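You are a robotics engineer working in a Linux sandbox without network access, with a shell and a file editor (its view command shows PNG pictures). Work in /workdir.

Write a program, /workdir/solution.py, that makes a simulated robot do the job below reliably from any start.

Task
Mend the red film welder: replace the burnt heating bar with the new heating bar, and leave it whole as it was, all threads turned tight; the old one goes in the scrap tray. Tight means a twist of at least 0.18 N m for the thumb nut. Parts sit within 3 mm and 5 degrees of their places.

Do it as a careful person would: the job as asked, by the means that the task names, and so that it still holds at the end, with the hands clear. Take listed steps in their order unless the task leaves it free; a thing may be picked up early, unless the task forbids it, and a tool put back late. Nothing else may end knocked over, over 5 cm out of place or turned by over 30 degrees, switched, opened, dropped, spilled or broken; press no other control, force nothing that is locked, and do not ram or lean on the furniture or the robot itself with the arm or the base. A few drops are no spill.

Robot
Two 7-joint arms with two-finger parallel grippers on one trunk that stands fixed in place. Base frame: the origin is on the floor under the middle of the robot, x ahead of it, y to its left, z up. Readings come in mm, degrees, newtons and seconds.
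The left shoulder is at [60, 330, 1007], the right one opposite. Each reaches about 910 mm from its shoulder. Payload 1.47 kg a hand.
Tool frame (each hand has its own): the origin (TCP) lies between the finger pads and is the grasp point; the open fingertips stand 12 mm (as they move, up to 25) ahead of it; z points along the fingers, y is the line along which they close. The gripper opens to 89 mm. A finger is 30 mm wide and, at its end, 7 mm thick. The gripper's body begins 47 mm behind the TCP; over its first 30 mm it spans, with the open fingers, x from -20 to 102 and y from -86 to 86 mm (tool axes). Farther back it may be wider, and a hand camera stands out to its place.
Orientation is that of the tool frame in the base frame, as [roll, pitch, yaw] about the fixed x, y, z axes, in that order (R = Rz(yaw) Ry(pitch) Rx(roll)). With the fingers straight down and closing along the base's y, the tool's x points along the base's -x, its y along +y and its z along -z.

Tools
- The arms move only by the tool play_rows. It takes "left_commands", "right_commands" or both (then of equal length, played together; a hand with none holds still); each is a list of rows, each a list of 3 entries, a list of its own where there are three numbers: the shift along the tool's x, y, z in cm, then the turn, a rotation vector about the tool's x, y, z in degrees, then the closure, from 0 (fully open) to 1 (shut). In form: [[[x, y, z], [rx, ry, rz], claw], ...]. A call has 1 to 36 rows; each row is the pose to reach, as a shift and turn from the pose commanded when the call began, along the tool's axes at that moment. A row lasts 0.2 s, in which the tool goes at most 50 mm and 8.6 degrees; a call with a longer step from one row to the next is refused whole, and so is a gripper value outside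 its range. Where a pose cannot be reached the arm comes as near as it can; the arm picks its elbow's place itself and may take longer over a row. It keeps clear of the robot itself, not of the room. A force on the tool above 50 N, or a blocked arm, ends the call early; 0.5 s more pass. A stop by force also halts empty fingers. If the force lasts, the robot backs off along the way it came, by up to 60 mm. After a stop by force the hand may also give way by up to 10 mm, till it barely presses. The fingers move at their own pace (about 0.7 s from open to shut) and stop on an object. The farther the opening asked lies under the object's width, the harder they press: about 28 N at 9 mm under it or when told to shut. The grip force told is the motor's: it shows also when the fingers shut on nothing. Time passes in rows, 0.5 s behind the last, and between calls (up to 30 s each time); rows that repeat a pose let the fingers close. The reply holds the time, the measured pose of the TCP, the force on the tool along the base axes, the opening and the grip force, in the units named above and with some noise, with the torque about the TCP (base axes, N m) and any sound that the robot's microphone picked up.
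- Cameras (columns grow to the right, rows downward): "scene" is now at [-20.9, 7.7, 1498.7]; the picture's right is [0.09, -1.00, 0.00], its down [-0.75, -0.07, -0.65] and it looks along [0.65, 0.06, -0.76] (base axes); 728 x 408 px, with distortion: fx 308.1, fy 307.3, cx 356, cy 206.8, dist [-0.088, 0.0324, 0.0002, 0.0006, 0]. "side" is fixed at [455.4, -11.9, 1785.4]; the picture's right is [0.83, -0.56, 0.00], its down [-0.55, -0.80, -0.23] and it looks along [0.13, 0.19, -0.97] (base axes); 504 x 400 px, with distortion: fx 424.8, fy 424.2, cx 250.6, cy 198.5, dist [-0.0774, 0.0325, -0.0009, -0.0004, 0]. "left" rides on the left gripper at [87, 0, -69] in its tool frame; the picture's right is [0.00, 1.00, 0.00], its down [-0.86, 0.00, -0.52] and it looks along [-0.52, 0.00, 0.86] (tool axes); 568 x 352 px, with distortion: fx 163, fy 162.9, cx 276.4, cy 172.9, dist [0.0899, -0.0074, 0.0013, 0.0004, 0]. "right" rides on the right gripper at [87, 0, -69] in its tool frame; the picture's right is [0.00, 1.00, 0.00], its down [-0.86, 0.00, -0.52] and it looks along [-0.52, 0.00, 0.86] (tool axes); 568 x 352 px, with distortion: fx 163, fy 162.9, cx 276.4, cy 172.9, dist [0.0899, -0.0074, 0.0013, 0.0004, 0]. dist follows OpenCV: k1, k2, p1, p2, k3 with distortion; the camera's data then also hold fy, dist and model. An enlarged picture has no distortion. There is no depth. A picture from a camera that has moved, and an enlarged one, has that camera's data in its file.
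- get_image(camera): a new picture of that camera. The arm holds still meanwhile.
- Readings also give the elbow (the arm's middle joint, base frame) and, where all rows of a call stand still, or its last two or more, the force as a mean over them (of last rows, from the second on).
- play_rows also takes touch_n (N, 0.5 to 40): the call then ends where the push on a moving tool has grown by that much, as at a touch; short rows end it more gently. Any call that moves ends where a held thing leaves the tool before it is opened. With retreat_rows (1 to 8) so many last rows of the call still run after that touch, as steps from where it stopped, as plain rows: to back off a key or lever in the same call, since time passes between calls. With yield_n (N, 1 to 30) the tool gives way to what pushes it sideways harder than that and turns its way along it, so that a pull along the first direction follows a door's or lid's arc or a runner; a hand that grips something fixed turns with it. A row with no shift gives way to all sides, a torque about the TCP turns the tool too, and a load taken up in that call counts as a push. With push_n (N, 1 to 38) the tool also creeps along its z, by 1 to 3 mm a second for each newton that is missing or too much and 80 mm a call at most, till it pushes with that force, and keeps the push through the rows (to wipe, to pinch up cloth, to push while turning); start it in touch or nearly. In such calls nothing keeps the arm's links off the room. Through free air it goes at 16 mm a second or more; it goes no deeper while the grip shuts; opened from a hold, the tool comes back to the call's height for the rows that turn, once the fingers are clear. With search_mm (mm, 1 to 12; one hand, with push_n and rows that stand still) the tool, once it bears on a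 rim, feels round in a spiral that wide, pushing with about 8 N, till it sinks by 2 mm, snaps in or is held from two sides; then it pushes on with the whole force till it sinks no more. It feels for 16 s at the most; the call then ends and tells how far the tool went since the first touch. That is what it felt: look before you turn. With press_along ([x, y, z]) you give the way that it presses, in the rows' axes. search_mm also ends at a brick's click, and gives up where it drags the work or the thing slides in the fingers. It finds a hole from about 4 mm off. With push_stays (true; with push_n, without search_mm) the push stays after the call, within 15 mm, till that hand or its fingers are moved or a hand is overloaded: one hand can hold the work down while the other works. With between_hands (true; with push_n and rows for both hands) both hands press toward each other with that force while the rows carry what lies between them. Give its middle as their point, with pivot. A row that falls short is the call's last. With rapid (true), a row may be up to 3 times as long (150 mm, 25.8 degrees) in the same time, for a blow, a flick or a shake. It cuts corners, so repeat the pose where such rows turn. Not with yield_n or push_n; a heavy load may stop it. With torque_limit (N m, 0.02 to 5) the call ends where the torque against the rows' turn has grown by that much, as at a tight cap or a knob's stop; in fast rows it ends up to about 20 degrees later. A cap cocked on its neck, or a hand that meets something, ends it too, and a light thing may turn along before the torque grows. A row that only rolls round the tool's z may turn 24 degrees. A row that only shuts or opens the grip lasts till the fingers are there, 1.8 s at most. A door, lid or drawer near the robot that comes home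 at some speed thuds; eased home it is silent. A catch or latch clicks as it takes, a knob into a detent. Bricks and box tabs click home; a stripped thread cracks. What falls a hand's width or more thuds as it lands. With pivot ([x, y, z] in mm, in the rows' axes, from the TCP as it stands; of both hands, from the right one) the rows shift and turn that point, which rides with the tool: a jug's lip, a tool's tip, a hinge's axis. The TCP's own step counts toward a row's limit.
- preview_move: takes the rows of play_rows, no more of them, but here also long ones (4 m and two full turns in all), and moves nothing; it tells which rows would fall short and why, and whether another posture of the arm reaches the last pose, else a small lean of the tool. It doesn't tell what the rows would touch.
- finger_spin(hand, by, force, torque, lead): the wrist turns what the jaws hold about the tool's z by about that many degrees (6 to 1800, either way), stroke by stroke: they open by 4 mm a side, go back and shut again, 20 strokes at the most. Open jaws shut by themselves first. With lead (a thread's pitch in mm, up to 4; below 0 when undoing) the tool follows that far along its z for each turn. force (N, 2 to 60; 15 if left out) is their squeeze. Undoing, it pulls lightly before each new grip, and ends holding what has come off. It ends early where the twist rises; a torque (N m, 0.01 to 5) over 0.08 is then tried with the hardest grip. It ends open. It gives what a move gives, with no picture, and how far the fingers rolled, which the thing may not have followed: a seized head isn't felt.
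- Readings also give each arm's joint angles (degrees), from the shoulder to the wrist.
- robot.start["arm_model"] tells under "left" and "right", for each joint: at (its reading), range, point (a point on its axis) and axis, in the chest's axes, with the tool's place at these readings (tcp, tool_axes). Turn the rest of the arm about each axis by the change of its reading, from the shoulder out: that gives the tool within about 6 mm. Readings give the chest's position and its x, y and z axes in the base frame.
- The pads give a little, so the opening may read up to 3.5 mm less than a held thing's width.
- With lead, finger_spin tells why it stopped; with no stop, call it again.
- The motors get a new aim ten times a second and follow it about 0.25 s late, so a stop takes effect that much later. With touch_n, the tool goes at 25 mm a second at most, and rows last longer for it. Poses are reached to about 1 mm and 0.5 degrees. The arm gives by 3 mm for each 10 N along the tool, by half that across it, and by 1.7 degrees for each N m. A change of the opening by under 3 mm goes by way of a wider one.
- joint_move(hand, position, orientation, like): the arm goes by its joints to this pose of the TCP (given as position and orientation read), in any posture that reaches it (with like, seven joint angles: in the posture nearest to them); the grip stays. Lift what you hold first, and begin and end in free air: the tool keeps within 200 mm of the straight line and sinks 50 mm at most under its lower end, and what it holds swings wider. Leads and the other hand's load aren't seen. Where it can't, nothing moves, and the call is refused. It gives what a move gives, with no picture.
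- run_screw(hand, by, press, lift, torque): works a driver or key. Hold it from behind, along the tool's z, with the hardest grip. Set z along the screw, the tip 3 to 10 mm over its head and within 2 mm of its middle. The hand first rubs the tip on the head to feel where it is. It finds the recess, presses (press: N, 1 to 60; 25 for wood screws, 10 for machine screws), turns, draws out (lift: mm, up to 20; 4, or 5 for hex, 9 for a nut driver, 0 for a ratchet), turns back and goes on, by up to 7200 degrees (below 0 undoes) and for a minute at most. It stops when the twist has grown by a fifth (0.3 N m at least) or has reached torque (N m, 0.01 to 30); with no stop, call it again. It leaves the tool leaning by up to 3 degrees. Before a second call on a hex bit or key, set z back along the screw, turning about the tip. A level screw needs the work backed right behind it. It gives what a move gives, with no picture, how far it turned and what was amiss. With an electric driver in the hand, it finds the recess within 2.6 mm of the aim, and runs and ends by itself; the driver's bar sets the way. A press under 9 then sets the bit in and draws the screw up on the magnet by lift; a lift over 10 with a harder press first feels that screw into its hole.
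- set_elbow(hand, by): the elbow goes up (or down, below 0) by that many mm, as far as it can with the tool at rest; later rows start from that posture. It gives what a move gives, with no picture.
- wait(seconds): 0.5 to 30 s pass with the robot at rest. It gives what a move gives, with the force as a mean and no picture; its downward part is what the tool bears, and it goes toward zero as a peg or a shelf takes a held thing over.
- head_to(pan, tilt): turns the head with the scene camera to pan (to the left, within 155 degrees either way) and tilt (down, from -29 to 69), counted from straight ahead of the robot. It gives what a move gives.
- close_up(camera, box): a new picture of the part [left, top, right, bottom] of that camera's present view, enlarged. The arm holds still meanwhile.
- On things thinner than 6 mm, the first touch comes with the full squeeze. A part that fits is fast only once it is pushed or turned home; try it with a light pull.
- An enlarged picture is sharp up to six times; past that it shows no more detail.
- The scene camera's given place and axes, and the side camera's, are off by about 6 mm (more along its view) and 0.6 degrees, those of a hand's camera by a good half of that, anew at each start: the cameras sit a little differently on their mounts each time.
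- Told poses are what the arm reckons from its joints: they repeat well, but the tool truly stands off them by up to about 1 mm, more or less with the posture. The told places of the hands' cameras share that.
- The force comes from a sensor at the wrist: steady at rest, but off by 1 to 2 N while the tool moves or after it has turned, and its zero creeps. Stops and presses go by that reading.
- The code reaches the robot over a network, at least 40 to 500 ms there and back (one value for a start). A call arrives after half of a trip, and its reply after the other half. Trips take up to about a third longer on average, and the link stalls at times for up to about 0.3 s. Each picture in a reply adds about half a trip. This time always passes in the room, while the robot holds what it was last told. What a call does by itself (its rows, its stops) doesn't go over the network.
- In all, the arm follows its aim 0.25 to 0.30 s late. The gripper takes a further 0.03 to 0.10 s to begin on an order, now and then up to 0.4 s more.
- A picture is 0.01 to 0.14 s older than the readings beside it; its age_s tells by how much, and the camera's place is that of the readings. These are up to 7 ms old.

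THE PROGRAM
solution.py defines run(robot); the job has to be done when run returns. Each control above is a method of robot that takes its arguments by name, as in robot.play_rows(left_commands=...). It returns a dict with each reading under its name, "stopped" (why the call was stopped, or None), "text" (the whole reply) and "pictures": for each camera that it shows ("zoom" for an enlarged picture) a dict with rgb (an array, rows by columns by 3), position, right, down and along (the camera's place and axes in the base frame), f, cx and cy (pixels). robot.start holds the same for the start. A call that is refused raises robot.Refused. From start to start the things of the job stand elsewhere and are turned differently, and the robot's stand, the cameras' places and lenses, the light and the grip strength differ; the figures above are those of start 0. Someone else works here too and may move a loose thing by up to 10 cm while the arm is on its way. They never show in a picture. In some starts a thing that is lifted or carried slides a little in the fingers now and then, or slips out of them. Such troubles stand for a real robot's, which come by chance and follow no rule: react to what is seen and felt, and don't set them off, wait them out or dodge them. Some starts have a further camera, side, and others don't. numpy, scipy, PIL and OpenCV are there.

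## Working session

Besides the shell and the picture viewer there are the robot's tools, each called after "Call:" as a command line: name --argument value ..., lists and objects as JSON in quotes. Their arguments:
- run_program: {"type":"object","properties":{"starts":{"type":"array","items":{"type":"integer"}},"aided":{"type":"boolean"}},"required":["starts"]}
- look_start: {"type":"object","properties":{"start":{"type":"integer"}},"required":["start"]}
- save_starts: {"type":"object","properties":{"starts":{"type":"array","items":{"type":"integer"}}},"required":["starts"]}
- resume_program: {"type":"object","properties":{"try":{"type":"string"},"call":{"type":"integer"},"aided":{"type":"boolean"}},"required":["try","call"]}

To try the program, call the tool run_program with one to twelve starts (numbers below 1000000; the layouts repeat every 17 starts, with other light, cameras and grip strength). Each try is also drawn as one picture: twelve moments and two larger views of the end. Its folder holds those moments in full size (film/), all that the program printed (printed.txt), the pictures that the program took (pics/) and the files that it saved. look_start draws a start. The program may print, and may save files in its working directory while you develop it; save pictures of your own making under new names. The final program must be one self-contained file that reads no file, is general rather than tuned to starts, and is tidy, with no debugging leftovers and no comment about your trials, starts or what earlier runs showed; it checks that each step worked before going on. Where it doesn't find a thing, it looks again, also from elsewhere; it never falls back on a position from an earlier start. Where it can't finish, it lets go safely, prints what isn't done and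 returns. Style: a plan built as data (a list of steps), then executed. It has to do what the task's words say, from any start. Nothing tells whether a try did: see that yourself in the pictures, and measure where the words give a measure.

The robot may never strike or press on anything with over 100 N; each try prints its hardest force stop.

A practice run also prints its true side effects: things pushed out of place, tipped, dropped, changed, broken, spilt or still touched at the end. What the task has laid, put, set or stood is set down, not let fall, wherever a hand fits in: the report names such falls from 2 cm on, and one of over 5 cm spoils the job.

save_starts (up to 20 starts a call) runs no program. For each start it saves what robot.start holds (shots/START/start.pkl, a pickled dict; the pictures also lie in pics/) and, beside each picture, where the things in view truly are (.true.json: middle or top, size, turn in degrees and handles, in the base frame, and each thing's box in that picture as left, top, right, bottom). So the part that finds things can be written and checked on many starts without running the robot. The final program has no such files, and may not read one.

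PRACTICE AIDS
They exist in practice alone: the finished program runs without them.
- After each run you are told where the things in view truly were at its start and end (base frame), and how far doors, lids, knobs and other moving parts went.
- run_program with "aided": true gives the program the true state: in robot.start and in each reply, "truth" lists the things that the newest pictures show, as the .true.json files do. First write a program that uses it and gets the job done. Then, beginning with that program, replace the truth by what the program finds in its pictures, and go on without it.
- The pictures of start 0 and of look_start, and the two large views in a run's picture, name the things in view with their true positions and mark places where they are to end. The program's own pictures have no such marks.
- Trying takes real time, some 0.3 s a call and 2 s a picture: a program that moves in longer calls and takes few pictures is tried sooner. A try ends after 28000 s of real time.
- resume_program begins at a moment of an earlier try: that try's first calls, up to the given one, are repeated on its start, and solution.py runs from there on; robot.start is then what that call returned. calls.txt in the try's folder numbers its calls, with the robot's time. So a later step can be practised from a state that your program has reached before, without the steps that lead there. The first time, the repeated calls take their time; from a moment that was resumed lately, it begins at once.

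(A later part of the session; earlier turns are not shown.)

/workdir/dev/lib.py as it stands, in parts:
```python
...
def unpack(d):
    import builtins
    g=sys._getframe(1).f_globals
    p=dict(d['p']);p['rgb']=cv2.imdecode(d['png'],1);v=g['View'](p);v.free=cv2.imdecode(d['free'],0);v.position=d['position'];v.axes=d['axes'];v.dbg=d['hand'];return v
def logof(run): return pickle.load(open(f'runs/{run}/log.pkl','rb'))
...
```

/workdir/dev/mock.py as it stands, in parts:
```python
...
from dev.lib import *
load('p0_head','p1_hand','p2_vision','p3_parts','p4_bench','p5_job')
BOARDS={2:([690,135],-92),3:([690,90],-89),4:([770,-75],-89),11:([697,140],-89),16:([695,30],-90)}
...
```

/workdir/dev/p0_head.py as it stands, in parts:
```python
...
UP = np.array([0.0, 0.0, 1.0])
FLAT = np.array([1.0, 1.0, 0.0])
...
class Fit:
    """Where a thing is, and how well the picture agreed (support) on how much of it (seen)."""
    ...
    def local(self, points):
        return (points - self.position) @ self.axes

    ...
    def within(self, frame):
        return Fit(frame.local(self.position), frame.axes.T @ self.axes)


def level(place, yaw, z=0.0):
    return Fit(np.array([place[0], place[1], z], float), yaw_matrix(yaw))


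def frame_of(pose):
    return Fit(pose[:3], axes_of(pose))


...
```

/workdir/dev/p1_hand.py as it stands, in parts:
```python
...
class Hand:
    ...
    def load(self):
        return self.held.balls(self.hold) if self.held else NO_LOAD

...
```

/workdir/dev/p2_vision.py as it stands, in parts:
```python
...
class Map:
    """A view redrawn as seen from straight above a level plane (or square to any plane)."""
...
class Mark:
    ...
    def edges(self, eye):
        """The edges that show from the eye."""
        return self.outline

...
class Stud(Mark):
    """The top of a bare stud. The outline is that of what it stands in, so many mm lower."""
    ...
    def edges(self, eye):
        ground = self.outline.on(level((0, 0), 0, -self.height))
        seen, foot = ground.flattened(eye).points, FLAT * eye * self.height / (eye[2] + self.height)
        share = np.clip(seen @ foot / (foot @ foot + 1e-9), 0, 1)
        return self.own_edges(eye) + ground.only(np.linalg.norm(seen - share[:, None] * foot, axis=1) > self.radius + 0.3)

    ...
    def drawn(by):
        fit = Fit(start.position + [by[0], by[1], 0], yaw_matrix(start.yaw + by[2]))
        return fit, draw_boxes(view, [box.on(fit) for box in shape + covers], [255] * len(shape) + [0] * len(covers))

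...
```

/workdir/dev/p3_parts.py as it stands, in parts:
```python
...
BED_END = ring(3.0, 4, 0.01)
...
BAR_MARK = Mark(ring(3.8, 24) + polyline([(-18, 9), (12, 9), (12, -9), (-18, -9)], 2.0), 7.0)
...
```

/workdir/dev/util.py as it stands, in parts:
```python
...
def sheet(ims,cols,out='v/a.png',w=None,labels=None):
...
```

Call:
run_program --starts '[0,9,6,2]' --aided true

```text
start 0: the program ran to its end; ended at 444 s after 209 calls; force stops 0; side effects: heat bar is still touched; picture: runs/014_start0/film.png
truly, at the start (base frame, mm): red film welder middle [615.0, 63.0, 785.0], turned -90.0 degrees; new heating bar middle [691.0, -177.0, 754.0], turned -90.0 degrees; bar cover middle [615.0, 33.0, 796.0], turned -90.0 degrees; thumb nut middle [615.0, 128.0, 807.0], turned -90.0 degrees; thumb nut middle [616.0, -62.0, 807.0], turned -90.0 degrees; burnt heating bar middle [615.0, 33.0, 788.0], turned -90.0 degrees; scrap tray top [556.0, 368.0, 744.0], turned -90.0 degrees; film welder arm middle [615.0, 250.0, 962.0], turned to 112.0 degrees (shut 0.0, open 112.0); scrap tray middle [556.0, 368.0, 752.0], turned -90.0 degrees; welder repair board middle [661.0, 108.0, 740.0], turned -90.0 degrees
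truly, at the end (base frame, mm): red film welder middle [615.0, 63.0, 785.0], turned -90.0 degrees; new heating bar middle [553.0, -26.0, 932.0], turned -150.0 degrees; bar cover middle [709.0, 412.0, 744.0], turned -59.0 degrees; thumb nut middle [524.0, 29.0, 747.0], turned -119.0 degrees; thumb nut middle [703.0, 91.0, 747.0], turned 61.0 degrees; burnt heating bar middle [554.0, 366.0, 748.0], turned 89.0 degrees; scrap tray top [556.0, 368.0, 744.0], turned -90.0 degrees; welder repair board middle [661.0, 108.0, 740.0], turned -90.0 degrees; film welder arm middle [615.0, 251.0, 962.0], turned to 112.0 degrees (shut 0.0, open 112.0); scrap tray middle [556.0, 368.0, 752.0], turned -90.0 degrees
truly, parts that move: film welder arm turns from 0 (shut) to 112 (open) degrees: 112 at the start, 112 to 112 on the way, 112 at the end
fit the new heating bar: the studs cannot be made out
fit the new heating bar: the studs cannot be made out
fit the new heating bar: the studs cannot be made out
fit the new heating bar: the studs cannot be made out
Not done: fit the new heating bar; fit the bar cover; screw on the thumb nut at the hinge; screw on the outer thumb nut; take the hands clear
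t=443

start 9: the program ran to its end; ended at 397 s after 224 calls; force stops 1, the hardest at 50 N; side effects: heat bar is still touched; picture: runs/014_start9/film.png
truly, at the start (base frame, mm): red film welder middle [467.0, -360.0, 785.0], turned -136.0 degrees; new heating bar middle [409.0, -613.0, 754.0], turned -133.0 degrees; bar cover middle [445.0, -381.0, 796.0], turned -136.0 degrees; thumb nut middle [514.0, -315.0, 807.0], turned -136.0 degrees; thumb nut middle [377.0, -446.0, 807.0], turned -136.0 degrees; burnt heating bar middle [445.0, -381.0, 788.0], turned -136.0 degrees; scrap tray top [706.0, -370.0, 744.0], turned 48.0 degrees; film welder arm middle [603.0, -230.0, 962.0], turned to 112.0 degrees (shut 0.0, open 112.0); welder repair board middle [579.0, -383.0, 740.0], turned -133.0 degrees
truly, at the end (base frame, mm): red film welder middle [478.0, -311.0, 794.0], turned -135.0 degrees; new heating bar middle [544.0, -195.0, 893.0], turned -155.0 degrees; bar cover middle [531.0, -607.0, 744.0], turned -133.0 degrees; thumb nut middle [410.0, -721.0, 747.0], turned -73.0 degrees; thumb nut middle [515.0, -463.0, 747.0], turned -12.0 degrees; burnt heating bar middle [703.0, -371.0, 748.0], turned -133.0 degrees; scrap tray top [706.0, -370.0, 744.0], turned 48.0 degrees; film welder arm middle [549.0, -116.0, 947.0], turned to 112.0 degrees (shut 0.0, open 112.0); welder repair board middle [580.0, -383.0, 740.0], turned -133.0 degrees; scrap tray middle [706.0, -370.0, 752.0], turned 48.0 degrees
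truly, parts that move: film welder arm turns from 0 (shut) to 112 (open) degrees: 112 at the start, 111.2 to 112 on the way, 112 at the end
fit the new heating bar: the studs cannot be made out
fit the new heating bar: the studs cannot be made out
fit the new heating bar: the studs cannot be made out
fit the new heating bar: the right hand was stopped: stopped in row 5 (right hand): the force on the tool passed its limit at 50 N (the readings are from after the stop); the commanded pose is now the measured one
Not done: fit the new heating bar; fit the bar cover; screw on the thumb nut at the hinge; screw on the outer thumb nut; take the hands clear
t=397

start 6: the program ran to its end; ended at 479 s after 262 calls; force stops 0; side effects: heat bar is still touched; picture: runs/014_start6/film.png
truly, at the start (base frame, mm): red film welder middle [720.0, 234.0, 785.0], turned -102.0 degrees; new heating bar middle [727.0, -174.0, 754.0], turned -91.0 degrees; bar cover middle [713.0, 205.0, 796.0], turned -102.0 degrees; thumb nut middle [734.0, 298.0, 807.0], turned -102.0 degrees; thumb nut middle [693.0, 112.0, 807.0], turned -102.0 degrees; burnt heating bar middle [713.0, 205.0, 788.0], turned -102.0 degrees; scrap tray top [598.0, 372.0, 744.0], turned -91.0 degrees; scrap tray middle [598.0, 372.0, 752.0], turned -91.0 degrees; welder repair board middle [700.0, 111.0, 740.0], turned -91.0 degrees; film welder arm middle [760.0, 417.0, 962.0], turned to 112.0 degrees (shut 0.0, open 112.0)
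truly, at the end (base frame, mm): red film welder middle [662.0, 358.0, 803.0], turned -158.0 degrees; new heating bar middle [723.0, 186.0, 845.0], turned -91.0 degrees; bar cover middle [574.0, -169.0, 754.0], turned -89.0 degrees; thumb nut middle [657.0, -47.0, 747.0], turned -91.0 degrees; thumb nut middle [660.0, 32.0, 747.0], turned -61.0 degrees; burnt heating bar middle [596.0, 371.0, 748.0], turned -92.0 degrees; scrap tray top [598.0, 372.0, 744.0], turned -91.0 degrees; welder repair board middle [700.0, 111.0, 740.0], turned -91.0 degrees; scrap tray middle [598.0, 372.0, 752.0], turned -91.0 degrees; film welder arm middle [857.0, 428.0, 956.0], turned to 112.0 degrees (shut 0.0, open 112.0); film welder leaflet middle [1011.0, -1.0, 863.0], turned -91.0 degrees
truly, parts that move: film welder arm turns from 0 (shut) to 112 (open) degrees: 112 at the start, 111.7 to 112 on the way, 112 at the end
fit the new heating bar: the studs cannot be made out
fit the new heating bar: the studs cannot be made out
fit the new heating bar: there is nowhere to set the new heating bar down
fit the new heating bar: there is nowhere to set the new heating bar down
Not done: fit the new heating bar; fit the bar cover; screw on the thumb nut at the hinge; screw on the outer thumb nut; take the hands clear
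t=479

start 2: the program ran to its end; ended at 490 s after 199 calls; force stops 0; side effects: none; picture: runs/014_start2/film.png
truly, at the start (base frame, mm): red film welder middle [741.0, 171.0, 785.0], turned -76.0 degrees; new heating bar middle [705.0, -103.0, 754.0], turned -92.0 degrees; bar cover middle [748.0, 142.0, 796.0], turned -76.0 degrees; thumb nut middle [726.0, 235.0, 807.0], turned -76.0 degrees; thumb nut middle [770.0, 50.0, 807.0], turned -76.0 degrees; burnt heating bar middle [748.0, 142.0, 788.0], turned -76.0 degrees; scrap tray top [586.0, 445.0, 744.0], turned -92.0 degrees
truly, at the end (base frame, mm): red film welder middle [741.0, 171.0, 785.0], turned -77.0 degrees; new heating bar middle [705.0, -103.0, 754.0], turned -92.0 degrees; bar cover middle [596.0, -65.0, 754.0], turned -91.0 degrees; thumb nut middle [567.0, 227.0, 747.0], turned 0.0 degrees; thumb nut middle [565.0, 145.0, 747.0], turned -31.0 degrees; burnt heating bar middle [747.0, 141.0, 788.0], turned -77.0 degrees; scrap tray top [586.0, 445.0, 744.0], turned -92.0 degrees; welder repair board middle [684.0, 182.0, 740.0], turned -92.0 degrees; film welder arm middle [697.0, 353.0, 962.0], turned to 112.0 degrees (shut 0.0, open 112.0); film welder leaflet middle [1003.0, 142.0, 863.0], turned -84.0 degrees; scrap tray middle [586.0, 445.0, 752.0], turned -92.0 degrees
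truly, parts that move: film welder arm turns from 0 (shut) to 112 (open) degrees: 112 at the start, 112 to 112 on the way, 112 at the end
put the burnt heating bar in the scrap tray: the studs cannot be made out
put the burnt heating bar in the scrap tray: the studs cannot be made out
put the burnt heating bar in the scrap tray: the studs cannot be made out
put the burnt heating bar in the scrap tray: the studs cannot be made out
Not done: put the burnt heating bar in the scrap tray; fit the new heating bar; fit the bar cover; screw on the thumb nut at the hinge; screw on the outer thumb nut; take the hands clear
t=490
```

```bash
cd /workdir; cat > tr.sh <<'E'
#!/bin/sh
# tr.sh RUN FROMSTEP [lines] : compact trace
awk -v s="STEP $2 " 'index($0,s){on=1} on' runs/$1/trace.txt | grep -v "${4:-truth\|< look_from\|< fetch\|> look_from}" | sed 's/  */ /g; s/ t0.0 s0.00\/0.00//g; s/Fit//g; s/\[ /[/g; s/ \]/]/g; s/stopped in row/row/; s/\[\., \., /[/; s/ T \[.*\] *$//' | cut -c1-190 | head -${3:-60}
E
chmod +x tr.sh; ./tr.sh 014_start9 6 95; ./py <<'E'
from dev.lib import *
load('p0_head','p1_hand','p2_vision','p3_parts')
ims=[]
for run,h in (('014_start0',27),('014_start9',27),('014_start6',27),('014_start2',19)):
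    n=0
    for k,e in enumerate(logof(run)):
        if e[0]=='find' and e[2][0]==h and n<2:
            v=unpack(e[2][1]);f=Fit(*e[3][1:3]);n+=1;S=Stud(BED_END if h==27 else BAR_MARK.outline,3.0,height=h)
            ims.append(drawn(v,S.edges(f.local(v.position)),[f]));print(run,k,e[3][3:])
sheet(ims,3)
E
```

```text
 318.5 STEP 6 call 144
 318.5 > fit_on_studs [new heating bar]
 318.5 > fetch [new heating bar, .]
 318.5 < plan_fetch [new heating bar, [left, right], [left, right], [[([444.57 -381.29 792.] y-136.5), 0.00], [([444.57 -381.29 792.] y43.5), 150.00]]] -> Carry(4 right hold ([0. 0. 17.8] y1
 318.5 > pick [right, new heating bar, ([0. 0. 17.8] y180.0)]
 318.5 > locate_part [right, new heating bar, [404.78 -614.56 816.62 46.96 -0. 0.], 60.00]
 321.0 c145 r n7 [404.2, -615.6, 815.6] [180.0, -0.1, 47.1] g59.9/0 F [0.1, 0.0, 0.1]
 321.0 > measure [right, new heating bar, ([404.78 -614.56 758.82] y-133.0), 12, [15. 15. 0.3 0. 0. 10.]]
 321.0 #30 find [([339.95 -683.99 758.82] y-133.0), 12] -> ([342.46 -685.02 755.98] y-132.5 t0.0 s0.95/1.00) 
 321.0 #31 find [([469.62 -545.13 758.82] y47.0), 12] -> ([472.51 -543.83 756.98] y47.2 t0.0 s0.99/1.00) 
 321.0 sightings [([408.2 -613.67 757.94] y-132.6), 0.41]
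 321.0 < measure -> ([408.08 -613.73 757.34] y-132.7 t0.0 s0.94/0.81) 
 321.0 < locate_part -> True 
 321.0 > take [right, new heating bar, [408.08 -613.73 775.14 47.34 0. -0.], 34]
 322.8 c148 r n2 [408.3, -614.4, 814.1] [180.0, -0.1, 47.2] g34.0/0 F [-0.1, -0.3, 0.0]
 325.1 c149 r n8 {'touch_n': 6.0} [408.2, -613.8, 773.6] [-179.9, -0.1, 47.2] g34.0/0 F [0.0, 0.2, -0.3]
 326.4 c150 r n2 [408.2, -613.9, 773.6] [-179.9, -0.1, 47.4] g18.0/28 F [-0.06, 0.21, -0.32]
 326.4 > lift [right, new heating bar, ([0. 0. 17.8] y180.0)]
 328.7 c151 r n8 [408.0, -614.5, 806.2] [180.0, -0.1, 47.4] g18.0/28 F [-0.3, 0.5, -0.7]
 329.6 c152 r n1 [407.9, -614.2, 813.5] [180.0, -0.1, 47.4] g18.0/28 F [0.2, 0.5, -0.9]
 329.6 < pick -> True 
 329.6 > locate_welder [right, [thumb nut at the hinge, outer thumb nut], [444.57 -381.29 854.8 43.54 0. -0.]]
 332.2 c153 r n9 [443.9, -381.7, 879.5] [-179.9, -0.2, -1.3] g18.0/28 F [-0.1, 0.2, -0.7]
 332.2 #32 find [([513.44 -315.85 811.] y43.5), 5] -> ([513.24 -316.28 811.25] y44.6 t0.0 s0.67/1.00) 
 332.2 #33 find [([375.71 -446.73 811.] y-136.5), 5] -> ([374.6 -447.09 810.22] y-135.5 t0.0 s0.78/0.53) 
 334.0 c156 r n2 [443.9, -381.7, 879.3] [-179.9, -0.2, -1.3] g18.0/28 F [-0.07, 0.36, -0.81]
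 334.0 #34 find [([513.44 -315.85 811.] y43.5), 14] -> ([513.24 -315.98 810.66] y44.1 t0.0 s0.69/1.00) 
 334.0 #35 find [([375.71 -446.73 811.] y-136.5), 14] -> ([373.96 -447.3 809.46] y-135.7 t0.0 s0.80/0.53) 
 334.0 > refind_welder [right]
 336.3 c159 r n4 [357.1, -418.0, 953.7] [-179.8, 0.2, -12.4] g18.0/28 F [0.2, 0.5, -0.5]
 336.3 #36 find_welder [., [444.57 -381.29 -0.], 150, -136.46] -> ([509.31 -321.45 0.] y-137.1 t0.0 s0.86/0.25) 
 338.6 c161 r n6 [508.7, -321.4, 879.3] [-179.9, -0.3, -1.6] g18.0/28 F [0.1, 0.5, -0.5]
 338.6 #37 find [([578.86 -256.74 811.] y42.9), 14] -> ([583.16 -266.65 813.03] y41.5 t0.0 s0.49/1.00) 
 338.6 #38 find [([439.75 -386.16 811.] y-137.1), 14] -> ([445.15 -394.19 811.15] y-137.1 t0.0 s0.04/1.00) 
 338.6 > refind_welder [right]
 340.9 c164 r n4 [423.3, -367.9, 954.0] [-179.9, 0.0, -2.6] g18.0/28 F [0.1, 0.3, -0.6]
 340.9 #39 find_welder [., [509.31 -321.45 0.], 150, -137.07] -> ([446.5 -379.18 0.] y-136.9 t0.0 s0.73/0.50) 
 340.9 ! locate_welder the studs cannot be made out
 340.9 ! fit_on_studs the studs cannot be made out
 340.9 > recover []
 340.9 STEP 6 call 165
 340.9 > fit_on_studs [new heating bar]
 340.9 > fetch [new heating bar, .]
 340.9 > locate_welder [right, [thumb nut at the hinge, outer thumb nut], [446.5 -379.18 854.8 43.11 0. 0.]]
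 342.7 c166 r n3 [445.9, -380.2, 879.1] [-179.8, -0.2, -1.6] g18.0/28 F [-0.1, 0.4, -0.5]
 342.7 #40 find [([515.85 -314.25 811.] y43.1), 5] -> ([513.39 -315.6 810.55] y44.0 t0.0 s0.68/1.00) 
 342.7 #41 find [([377.15 -444.1 811.] y-136.9), 5] -> ([374.5 -446.84 809.8] y-137.7 t0.0 s0.82/0.53) 
 344.4 c169 r n2 [446.1, -380.2, 879.3] [-179.8, -0.2, -1.6] g18.0/28 F [0.06, 0.26, -0.58]
 344.4 #42 find [([515.85 -314.25 811.] y43.1), 14] -> ([513.44 -315.56 810.38] y44.9 t0.0 s0.64/1.00) 
 344.4 #43 find [([377.15 -444.1 811.] y-136.9), 14] -> ([375.62 -446.42 810.95] y-137.2 t0.0 s0.80/0.53) 
 344.4 > refind_welder [right]
 346.8 c172 r n4 [358.8, -415.9, 953.3] [-179.8, 0.1, -12.0] g18.0/28 F [0.2, 0.3, -0.6]
 346.8 #44 find_welder [., [446.5 -379.18 0.], 150, -136.89] -> ([444.07 -380.88 0.] y-137.3 t0.0 s0.73/0.38) 
 348.9 c174 r n4 [443.5, -381.1, 879.4] [-179.9, -0.3, -1.8] g18.0/28 F [0.0, 0.2, -0.5]
 348.9 #45 find [([513.93 -316.5 811.] y42.7), 14] -> ([513.25 -315.44 809.97] y43.4 t0.0 s0.70/1.00) 
 348.9 #46 find [([374.21 -445.26 811.] y-137.3), 14] -> ([374.08 -447.03 809.31] y-137.5 t0.0 s0.81/0.69) 
 348.9 > refind_welder [right]
 351.3 c177 r n4 [356.4, -416.7, 953.5] [-179.7, 0.1, -12.4] g18.0/28 F [0.0, 0.2, -1.0]
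 351.3 #47 find_welder [., [444.07 -380.88 0.], 150, -137.34] -> ([509.93 -321.16 0.] y-136.8 t0.0 s0.86/0.25) 
 351.3 ! locate_welder the studs cannot be made out
 351.3 ! fit_on_studs the studs cannot be made out
 351.3 > recover []
 351.3 STEP 6 call 178
 351.3 > fit_on_studs [new heating bar]
 351.3 > fetch [new heating bar, .]
 351.3 > locate_welder [right, [thumb nut at the hinge, outer thumb nut], [509.93 -321.16 854.8 43.16 0. 0.]]
 353.9 c179 r n6 [509.5, -322.1, 879.3] [-179.8, -0.2, -2.0] g18.0/28 F [0.2, 0.1, -0.7]
 353.9 #48 find [([579.23 -256.18 811.] y43.2), 5] -> ([575.53 -256. 812.84] y40.9 t0.0 s0.21/1.00) 
 353.9 #49 find [([440.64 -386.15 811.] y-136.8), 5] -> ([445.03 -384.1 810.95] y-136.8 t0.0 s0.05/0.71) 
 355.8 c182 r n2 [509.5, -322.0, 879.2] [-179.9, -0.2, -2.0] g18.0/27 F [0.15, 0.18, -0.65]
 355.8 #50 find [([579.23 -256.18 811.] y43.2), 14] -> ([582.99 -265.48 810.7] y43.4 t0.0 s0.51/1.00) 
 355.8 #51 find [([440.64 -386.15 811.] y-136.8), 14] -> ([447.52 -392.54 811.18] y-136.7 t0.0 s0.04/1.00) 
 355.8 > refind_welder [right]
 358.2 c185 r n4 [424.5, -367.1, 953.4] [-179.8, 0.1, -2.5] g18.0/28 F [0.0, -0.1, -0.9]
 358.2 #52 find_welder [., [509.93 -321.16 0.], 150, -136.84] -> ([445.97 -379.32 0.] y-136.9 t0.0 s0.73/0.50) 
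 360.1 c187 r n3 [445.3, -379.5, 879.2] [-179.9, -0.2, -2.0] g18.0/28 F [0.2, 0.3, -0.6]
 360.1 #53 find [([515.3 -314.37 811.] y43.1), 14] -> ([513.27 -315.69 810.19] y45.4 t0.0 s0.69/1.00) 
 360.1 #54 find [([376.64 -444.27 811.] y-136.9), 14] -> ([373.75 -447.15 808.79] y-137.0 t0.0 s0.84/0.76) 
 360.1 sightings [([444.55 -381.21 -0.] y-136.6), 0.43]
 360.1 > measure_held [right]
 360.1 > measure [right, new heating bar, ([445.36 -379.47 861.4] y178.0 t0.2 s0.00/0.00), 6, [8. 0.5 1. 0. 3. 0.5]]
 360.1 #55 find [([350.42 -376.16 861.07] y178.0 t0.2 s0.00/0.00), 6] -> ([352.45 -376.99 863.67] y177.8 t0.2 s0.76/1.00) 
 360.1 #56 find [([540.3 -382.79 861.73] y-2.0 t0.2 s0.00/0.00), 6] -> ([541.6 -383.82 861.82] y-2.1 t0.2 s0.88/0.86) 
 360.1 sightings [([446.99 -380.3 861.44] y178.0 t1.2 s0.00/0.00), 0.07]
 360.1 < measure -> ([446.68 -380.4 862.57] y177.9 t0.5 s0.85/0.75) 
 360.1 < measure_held -> True 
 363.9 c192 r n7 [442.3, -381.9, 851.0] [-179.8, -0.6, 43.6] g18.0/28 F [0.2, 0.3, -0.9]
 365.4 c193 r n4 [442.5, -382.2, 837.7] [-179.7, -0.6, 43.6] g18.0/28 F [0.1, 0.2, -0.7]
 366.5 c194 r n2 [442.7, -382.3, 838.0] [-179.8, -0.6, 43.6] g18.0/28 F [0.2, 0.2, -0.5]
 367.5 c195 r n2 [443.6, -381.9, 837.7] [-179.8, -0.6, 43.6] g18.0/28 F [0.2, 0.3, -0.7]
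 368.6 c196 r n2 [443.1, -380.9, 837.4] [-179.8, -0.6, 43.6] g18.0/28 F [0.1, 0.1, -0.7]
 369.7 c197 r n2 [442.5, -382.2, 837.3] [-179.8, -0.6, 43.5] g18.0/28 F [0.2, 0.1, -0.8]
 372.8 c198 r n12 {'touch_n': 3.0} [442.5, -381.4, 827.9] [-179.8, -0.6, 43.6] g18.0/28 F [0.4, -0.1, -0.7]
 372.8 > measure_held [right]
 372.8 > measure [right, new heating bar, ([444.17 -380.94 811.28] y-136.5 t0.2 s0.00/0.00), 6, [8. 0.5 1. 0. 3. 0.5]]
014_start0 41 (0.8225995263084769, 1.0)
014_start0 42 (0.6988397484852208, 0.5142857142857142)
014_start9 32 (0.6734336318471764, 1.0)
014_start9 33 (0.7781699106499955, 0.5285714285714286)
014_start6 44 (0.8316667626301447, 0.6857142857142857)
014_start6 45 (0.8933580115437507, 1.0)
014_start2 26 (0.6916212043860583, 1.0)
014_start2 27 (0.5789908271255249, 1.0)
```

View /workdir/v/a.png

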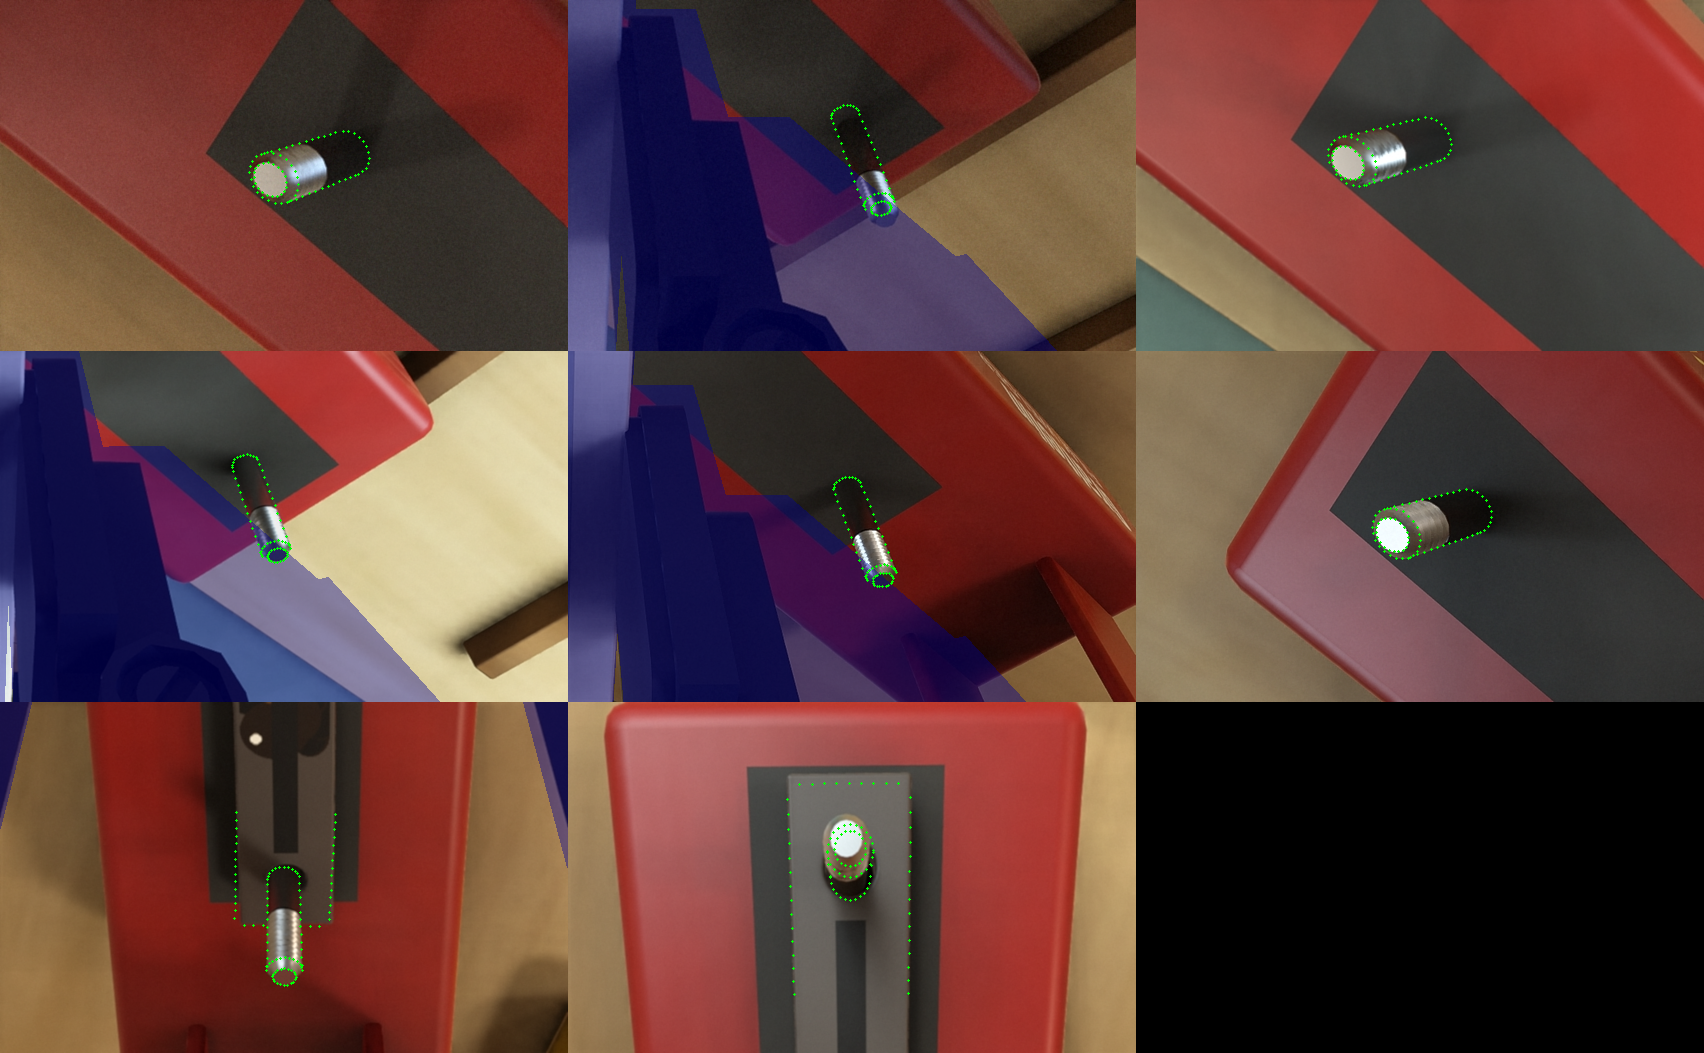

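```bash
cd /workdir; ./tr.sh 014_start9 6 135 | tail -40; ./tr.sh 014_start6 6 400 "look_from\|< fetch\|find \[\|measure" | grep -n "find_welder\|truth red\|STEP\|!\|plan_fetch" | cut -c1-200 | head -40
```

```text
 372.8 #57 find [([375.3 -446.38 811.34] y-136.5 t0.2 s0.00/0.00), 6] -> ([372.33 -448.29 809.99] y-136.3 t0.2 s0.94/1.00) 
 372.8 #58 find [([513.04 -315.5 811.21] y43.5 t0.2 s0.00/0.00), 6] -> ([511.91 -315.69 812.79] y43.5 t0.2 s0.98/0.86) 
 372.8 sightings [([443.21 -381.02 811.34] y-136.4 t0.2 s0.00/0.00), 0.05]
 372.8 < measure -> ([443.02 -381.13 812.05] y-136.5 t0.5 s0.95/0.74) 
 372.8 < measure_held -> True 
 372.8 > lower [right, [442.67 -381.26 808.62 43.51 0.64 0.]]
 374.9 c201 r n4 {'touch_n': 5.0} [442.6, -381.4, 824.2] [-179.8, -0.6, 43.6] g18.0/28 F [0.1, -0.1, -0.3] T [0.01, 0.02, -0.01] STOP row 3 (right hand): the force on the tool changed by as 
 374.9 < lower -> 15.58 
 376.9 c202 r n6 [442.7, -382.2, 853.3] [180.0, -0.8, 43.5] g18.0/28 F [0.0, 0.0, 0.0]
 376.9 > locate_welder [right, [thumb nut at the hinge, outer thumb nut], [444.1 -381.35 852.85 43.51 0.12 0.]]
 379.0 c203 r n7 [444.2, -382.1, 877.7] [179.9, -0.4, -1.2] g18.0/28 F [-0.2, -0.4, -0.3]
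 379.0 #59 find [([513.53 -315.89 811.] y43.4), 5] -> ([513.41 -316.41 811.8] y45.0 t0.0 s0.67/1.00) 
 379.0 #60 find [([375.58 -446.54 811.] y-136.6), 5] -> ([374.36 -446.73 809.78] y-136.4 t0.0 s0.72/0.40) 
 380.9 c206 r n2 [444.2, -382.1, 877.5] [179.9, -0.4, -1.7] g18.0/28 F [-0.32, -0.27, -0.01]
 380.9 #61 find [([513.53 -315.89 811.] y43.4), 14] -> ([513.4 -316.34 811.82] y45.8 t0.0 s0.67/1.00) 
 380.9 #62 find [([375.58 -446.54 811.] y-136.6), 14] -> ([374.41 -446.81 809.7] y-135.6 t0.0 s0.76/0.47) 
 380.9 > refind_welder [right]
 383.3 c209 r n4 [356.9, -417.2, 953.1] [-179.9, -0.3, -12.5] g18.0/28 F [-0.2, -0.3, -0.1]
 383.3 #63 find_welder [., [444.55 -381.21 -0.], 150, -136.56] -> ([523.3 -308.57 0.] y-137.2 t0.0 s0.90/0.25) 
 385.9 c211 r n6 [521.9, -309.1, 877.6] [-180.0, -0.5, -1.5] g18.0/28 F [-0.1, -0.1, -0.2]
 385.9 #64 find [([592.98 -244. 811.] y42.8), 14] -> ([578.8 -242.44 810.97] y44.0 t0.0 s0.10/1.00) 
 385.9 #65 find [([453.62 -373.14 811.] y-137.2), 14] -> ([457.02 -383.83 810.7] y-137.7 t0.0 s0.03/1.00) 
 385.9 > refind_welder [right]
 388.3 c214 r n4 [437.7, -355.7, 954.1] [-180.0, -0.2, -1.0] g18.0/28 F [0.1, -0.2, -0.1]
 388.3 #66 find_welder [., [523.3 -308.57 0.], 150, -137.18] -> ([617.77 -220.2 0.] y-137.8 t0.0 s0.94/0.25) 
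 388.3 ! locate_welder the studs cannot be made out
 388.3 ! fit_on_studs the studs cannot be made out
 388.3 > recover []
 388.3 STEP 6 call 215
 388.3 > fit_on_studs [new heating bar]
 388.3 > fetch [new heating bar, .]
 388.3 > locate_welder [right, [thumb nut at the hinge, outer thumb nut], [617.31 -220.33 852.85 42.3 0.12 0.]]
 391.0 c216 r n7 [617.7, -222.1, 887.8] [-179.8, -1.0, -3.0] g18.0/28 F [-9.4, -5.5, 16.1]
 391.0 #67 find [([688.12 -156.35 811.] y42.2), 5] -> ([688.62 -157.47 810.96] y42.3 t0.0 s0.02/1.00) 
 391.0 #68 find [([547.42 -284.05 811.] y-137.8), 5] -> ([550.86 -286.15 811.2] y-137.9 t0.0 s0.19/1.00) 
 392.8 c219 r n2 [620.8, -219.5, 885.6] [-179.8, -1.1, -2.8] g18.0/28 F [-7.3, -5.7, 25.5]
 392.8 #69 find [([688.12 -156.35 811.] y42.2), 14] -> ([680.06 -147.31 811.01] y42.4 t0.0 s0.04/1.00) 
 392.8 #70 find [([547.42 -284.05 811.] y-137.8), 14] -> ([543.14 -291.59 809.23] y-137.3 t0.0 s0.21/0.87) 
 392.8 > refind_welder [right]
 395.1 c222 r n4 [535.3, -274.4, 939.6] [-179.8, 1.7, 9.4] g18.0/28 F [-0.1, -0.4, 0.1]
1: 313.0 STEP 6 call 136
4: 313.0 < plan_fetch [new heating bar, [left, right], [left, right], [[([713.89 203.63 792.] y-102.4), 0.00], [([713.89 203.63 792.] y77.6), 150.00]]] -> Carry(80 right hold ([0. 0. 17.8] y18
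24: 345.7 < plan_fetch [new heating bar, [left, right], [left, right], [[([713.89 203.63 792.] y-102.4), 0.00], [([713.89 203.63 792.] y77.6), 150.00]]] -> Carry(65 right hold ([0. 0. 17.8] y18
55: 380.8 < plan_fetch [new heating bar, [left, right], [left, right], [[([713.89 203.63 792.] y-102.4), 0.00], [([713.89 203.63 792.] y77.6), 150.00]]] -> Carry(5 left hold ([0. 0. 17.8] y0.0)
78: 400.7 > refind_welder [left]
82: 405.6 #48 find_welder [., [713.89 203.63 -0.], 150, -102.41] -> ([731.6 290.88 0.] y-101.4 t0.0 s0.75/0.50) 
85: 408.3 > refind_welder [left]
89: 411.1 #51 find_welder [., [731.6 290.88 0.], 150, -101.42] -> ([733.46 368.73 0.] y-91.8 t0.0 s0.68/0.50) 
90: 411.1 ! locate_welder the studs cannot be made out
91: 411.1 ! fit_on_studs the studs cannot be made out
93: 411.1 STEP 6 call 191
98: 414.2 truth red film welder [668.0, 287.0, 802.0] -134.0 8
104: 416.6 > refind_welder [left]
107: 419.3 #56 find_welder [., [733.46 368.73 0.], 150, -91.82] -> ([813.32 430.73 0.] y-138.2 t0.0 s0.70/0.25) 
109: 422.4 truth red film welder [657.0, 359.0, 805.0] -163.0 8
112: 422.4 > refind_welder [left]
114: 425.8 truth red film welder [661.0, 359.0, 803.0] -158.0 7
118: 425.8 #59 find_welder [., [813.32 430.73 0.], 150, -138.24] -> ([831.94 463.68 0.] y-170.4 t0.0 s0.51/0.25) 
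119: 425.8 ! locate_welder the studs cannot be made out
120: 425.8 ! fit_on_studs the studs cannot be made out
122: 425.8 STEP 6 call 204
140: 433.9 truth red film welder [662.0, 359.0, 803.0] -158.0 7
169: 452.1 ! set_down there is nowhere to set the new heating bar down
170: 452.1 ! lay_aside there is nowhere to set the new heating bar down
171: 452.1 ! fit_on_studs there is nowhere to set the new heating bar down
175: 454.1 STEP 6 call 233
187: 458.4 truth red film welder [662.0, 358.0, 803.0] -158.0 7
220: 476.6 ! set_down there is nowhere to set the new heating bar down
221: 476.6 ! lay_aside there is nowhere to set the new heating bar down
222: 476.6 ! fit_on_studs there is nowhere to set the new heating bar down
```

```bash
cd /workdir; ./py <<'E'
from dev.lib import *
load('p0_head','p1_hand','p2_vision','p3_parts')
L=logof('014_start9')
for k in (32,33,53,54,55,56,57,58):
    e=L[k];v=unpack(e[2][1]);F=frame_of(v.dbg[1]);c=Fit(v.told_position,v.told_axes).within(F)
    print(k,c.position,Rotation.from_matrix(c.axes).as_euler('xyz',degrees=True),v.picture.get('age_s'))
print(v.picture['position'],v.picture['right'],v.dbg[3])
ims=[]
for k in (55,56,57,58):
    e=L[k];v=unpack(e[2][1]);ims.append(drawn(v,BAR_MARK.outline,[Fit(*e[3][1:3])]))
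for run,k,W in (('014_start9',32,level([444.57,-381.29],-136.5)),('014_start6',45,level([713.89,203.63],-102.4))):
    e=logof(run)[k];v=unpack(e[2][1]);f=Fit(*e[2][2][1:3])
    m=Map(v,FLAT*f.position+UP*784,44,0.2,f.axes);im=np.clip(m.rgb*1.3,0,255).astype(np.uint8)[::-1].copy()
    for i in range(20,441,25): cv2.line(im,(i,0),(i,8 if i!=220 else 25),(0,255,0));cv2.line(im,(0,i),(8 if i!=220 else 25,i),(0,255,0))
    ims.append(im)
sheet(ims,3)
E
```

```text
32 [ 86.29   1.13 -69.6 ] [-31.09  -0.04  89.98] 0.019
33 [ 86.39   0.92 -69.5 ] [-31.09  -0.02  89.97] 0.017
53 [ 86.43   0.87 -68.9 ] [-31.13  -0.12  89.97] 0.041
54 [ 86.53   0.87 -69.1 ] [-31.12  -0.12  89.97] 0.046
55 [ 86.53   0.87 -69.2 ] [-31.11  -0.12  89.97] 0.045
56 [ 86.53   0.87 -69.2 ] [-31.12  -0.12  89.97] 0.027
57 [ 85.69   0.16 -69.41] [-31.03  -0.03  90.02] 0.044
58 [ 85.69   0.16 -69.51] [-31.02  -0.03  90.02] 0.029
[ 504.3 -323.1  898.3] [ 0.69 -0.72 -0.  ] [ 2.46  2.03 -1.31 -0.43  0.22  0.14]
```

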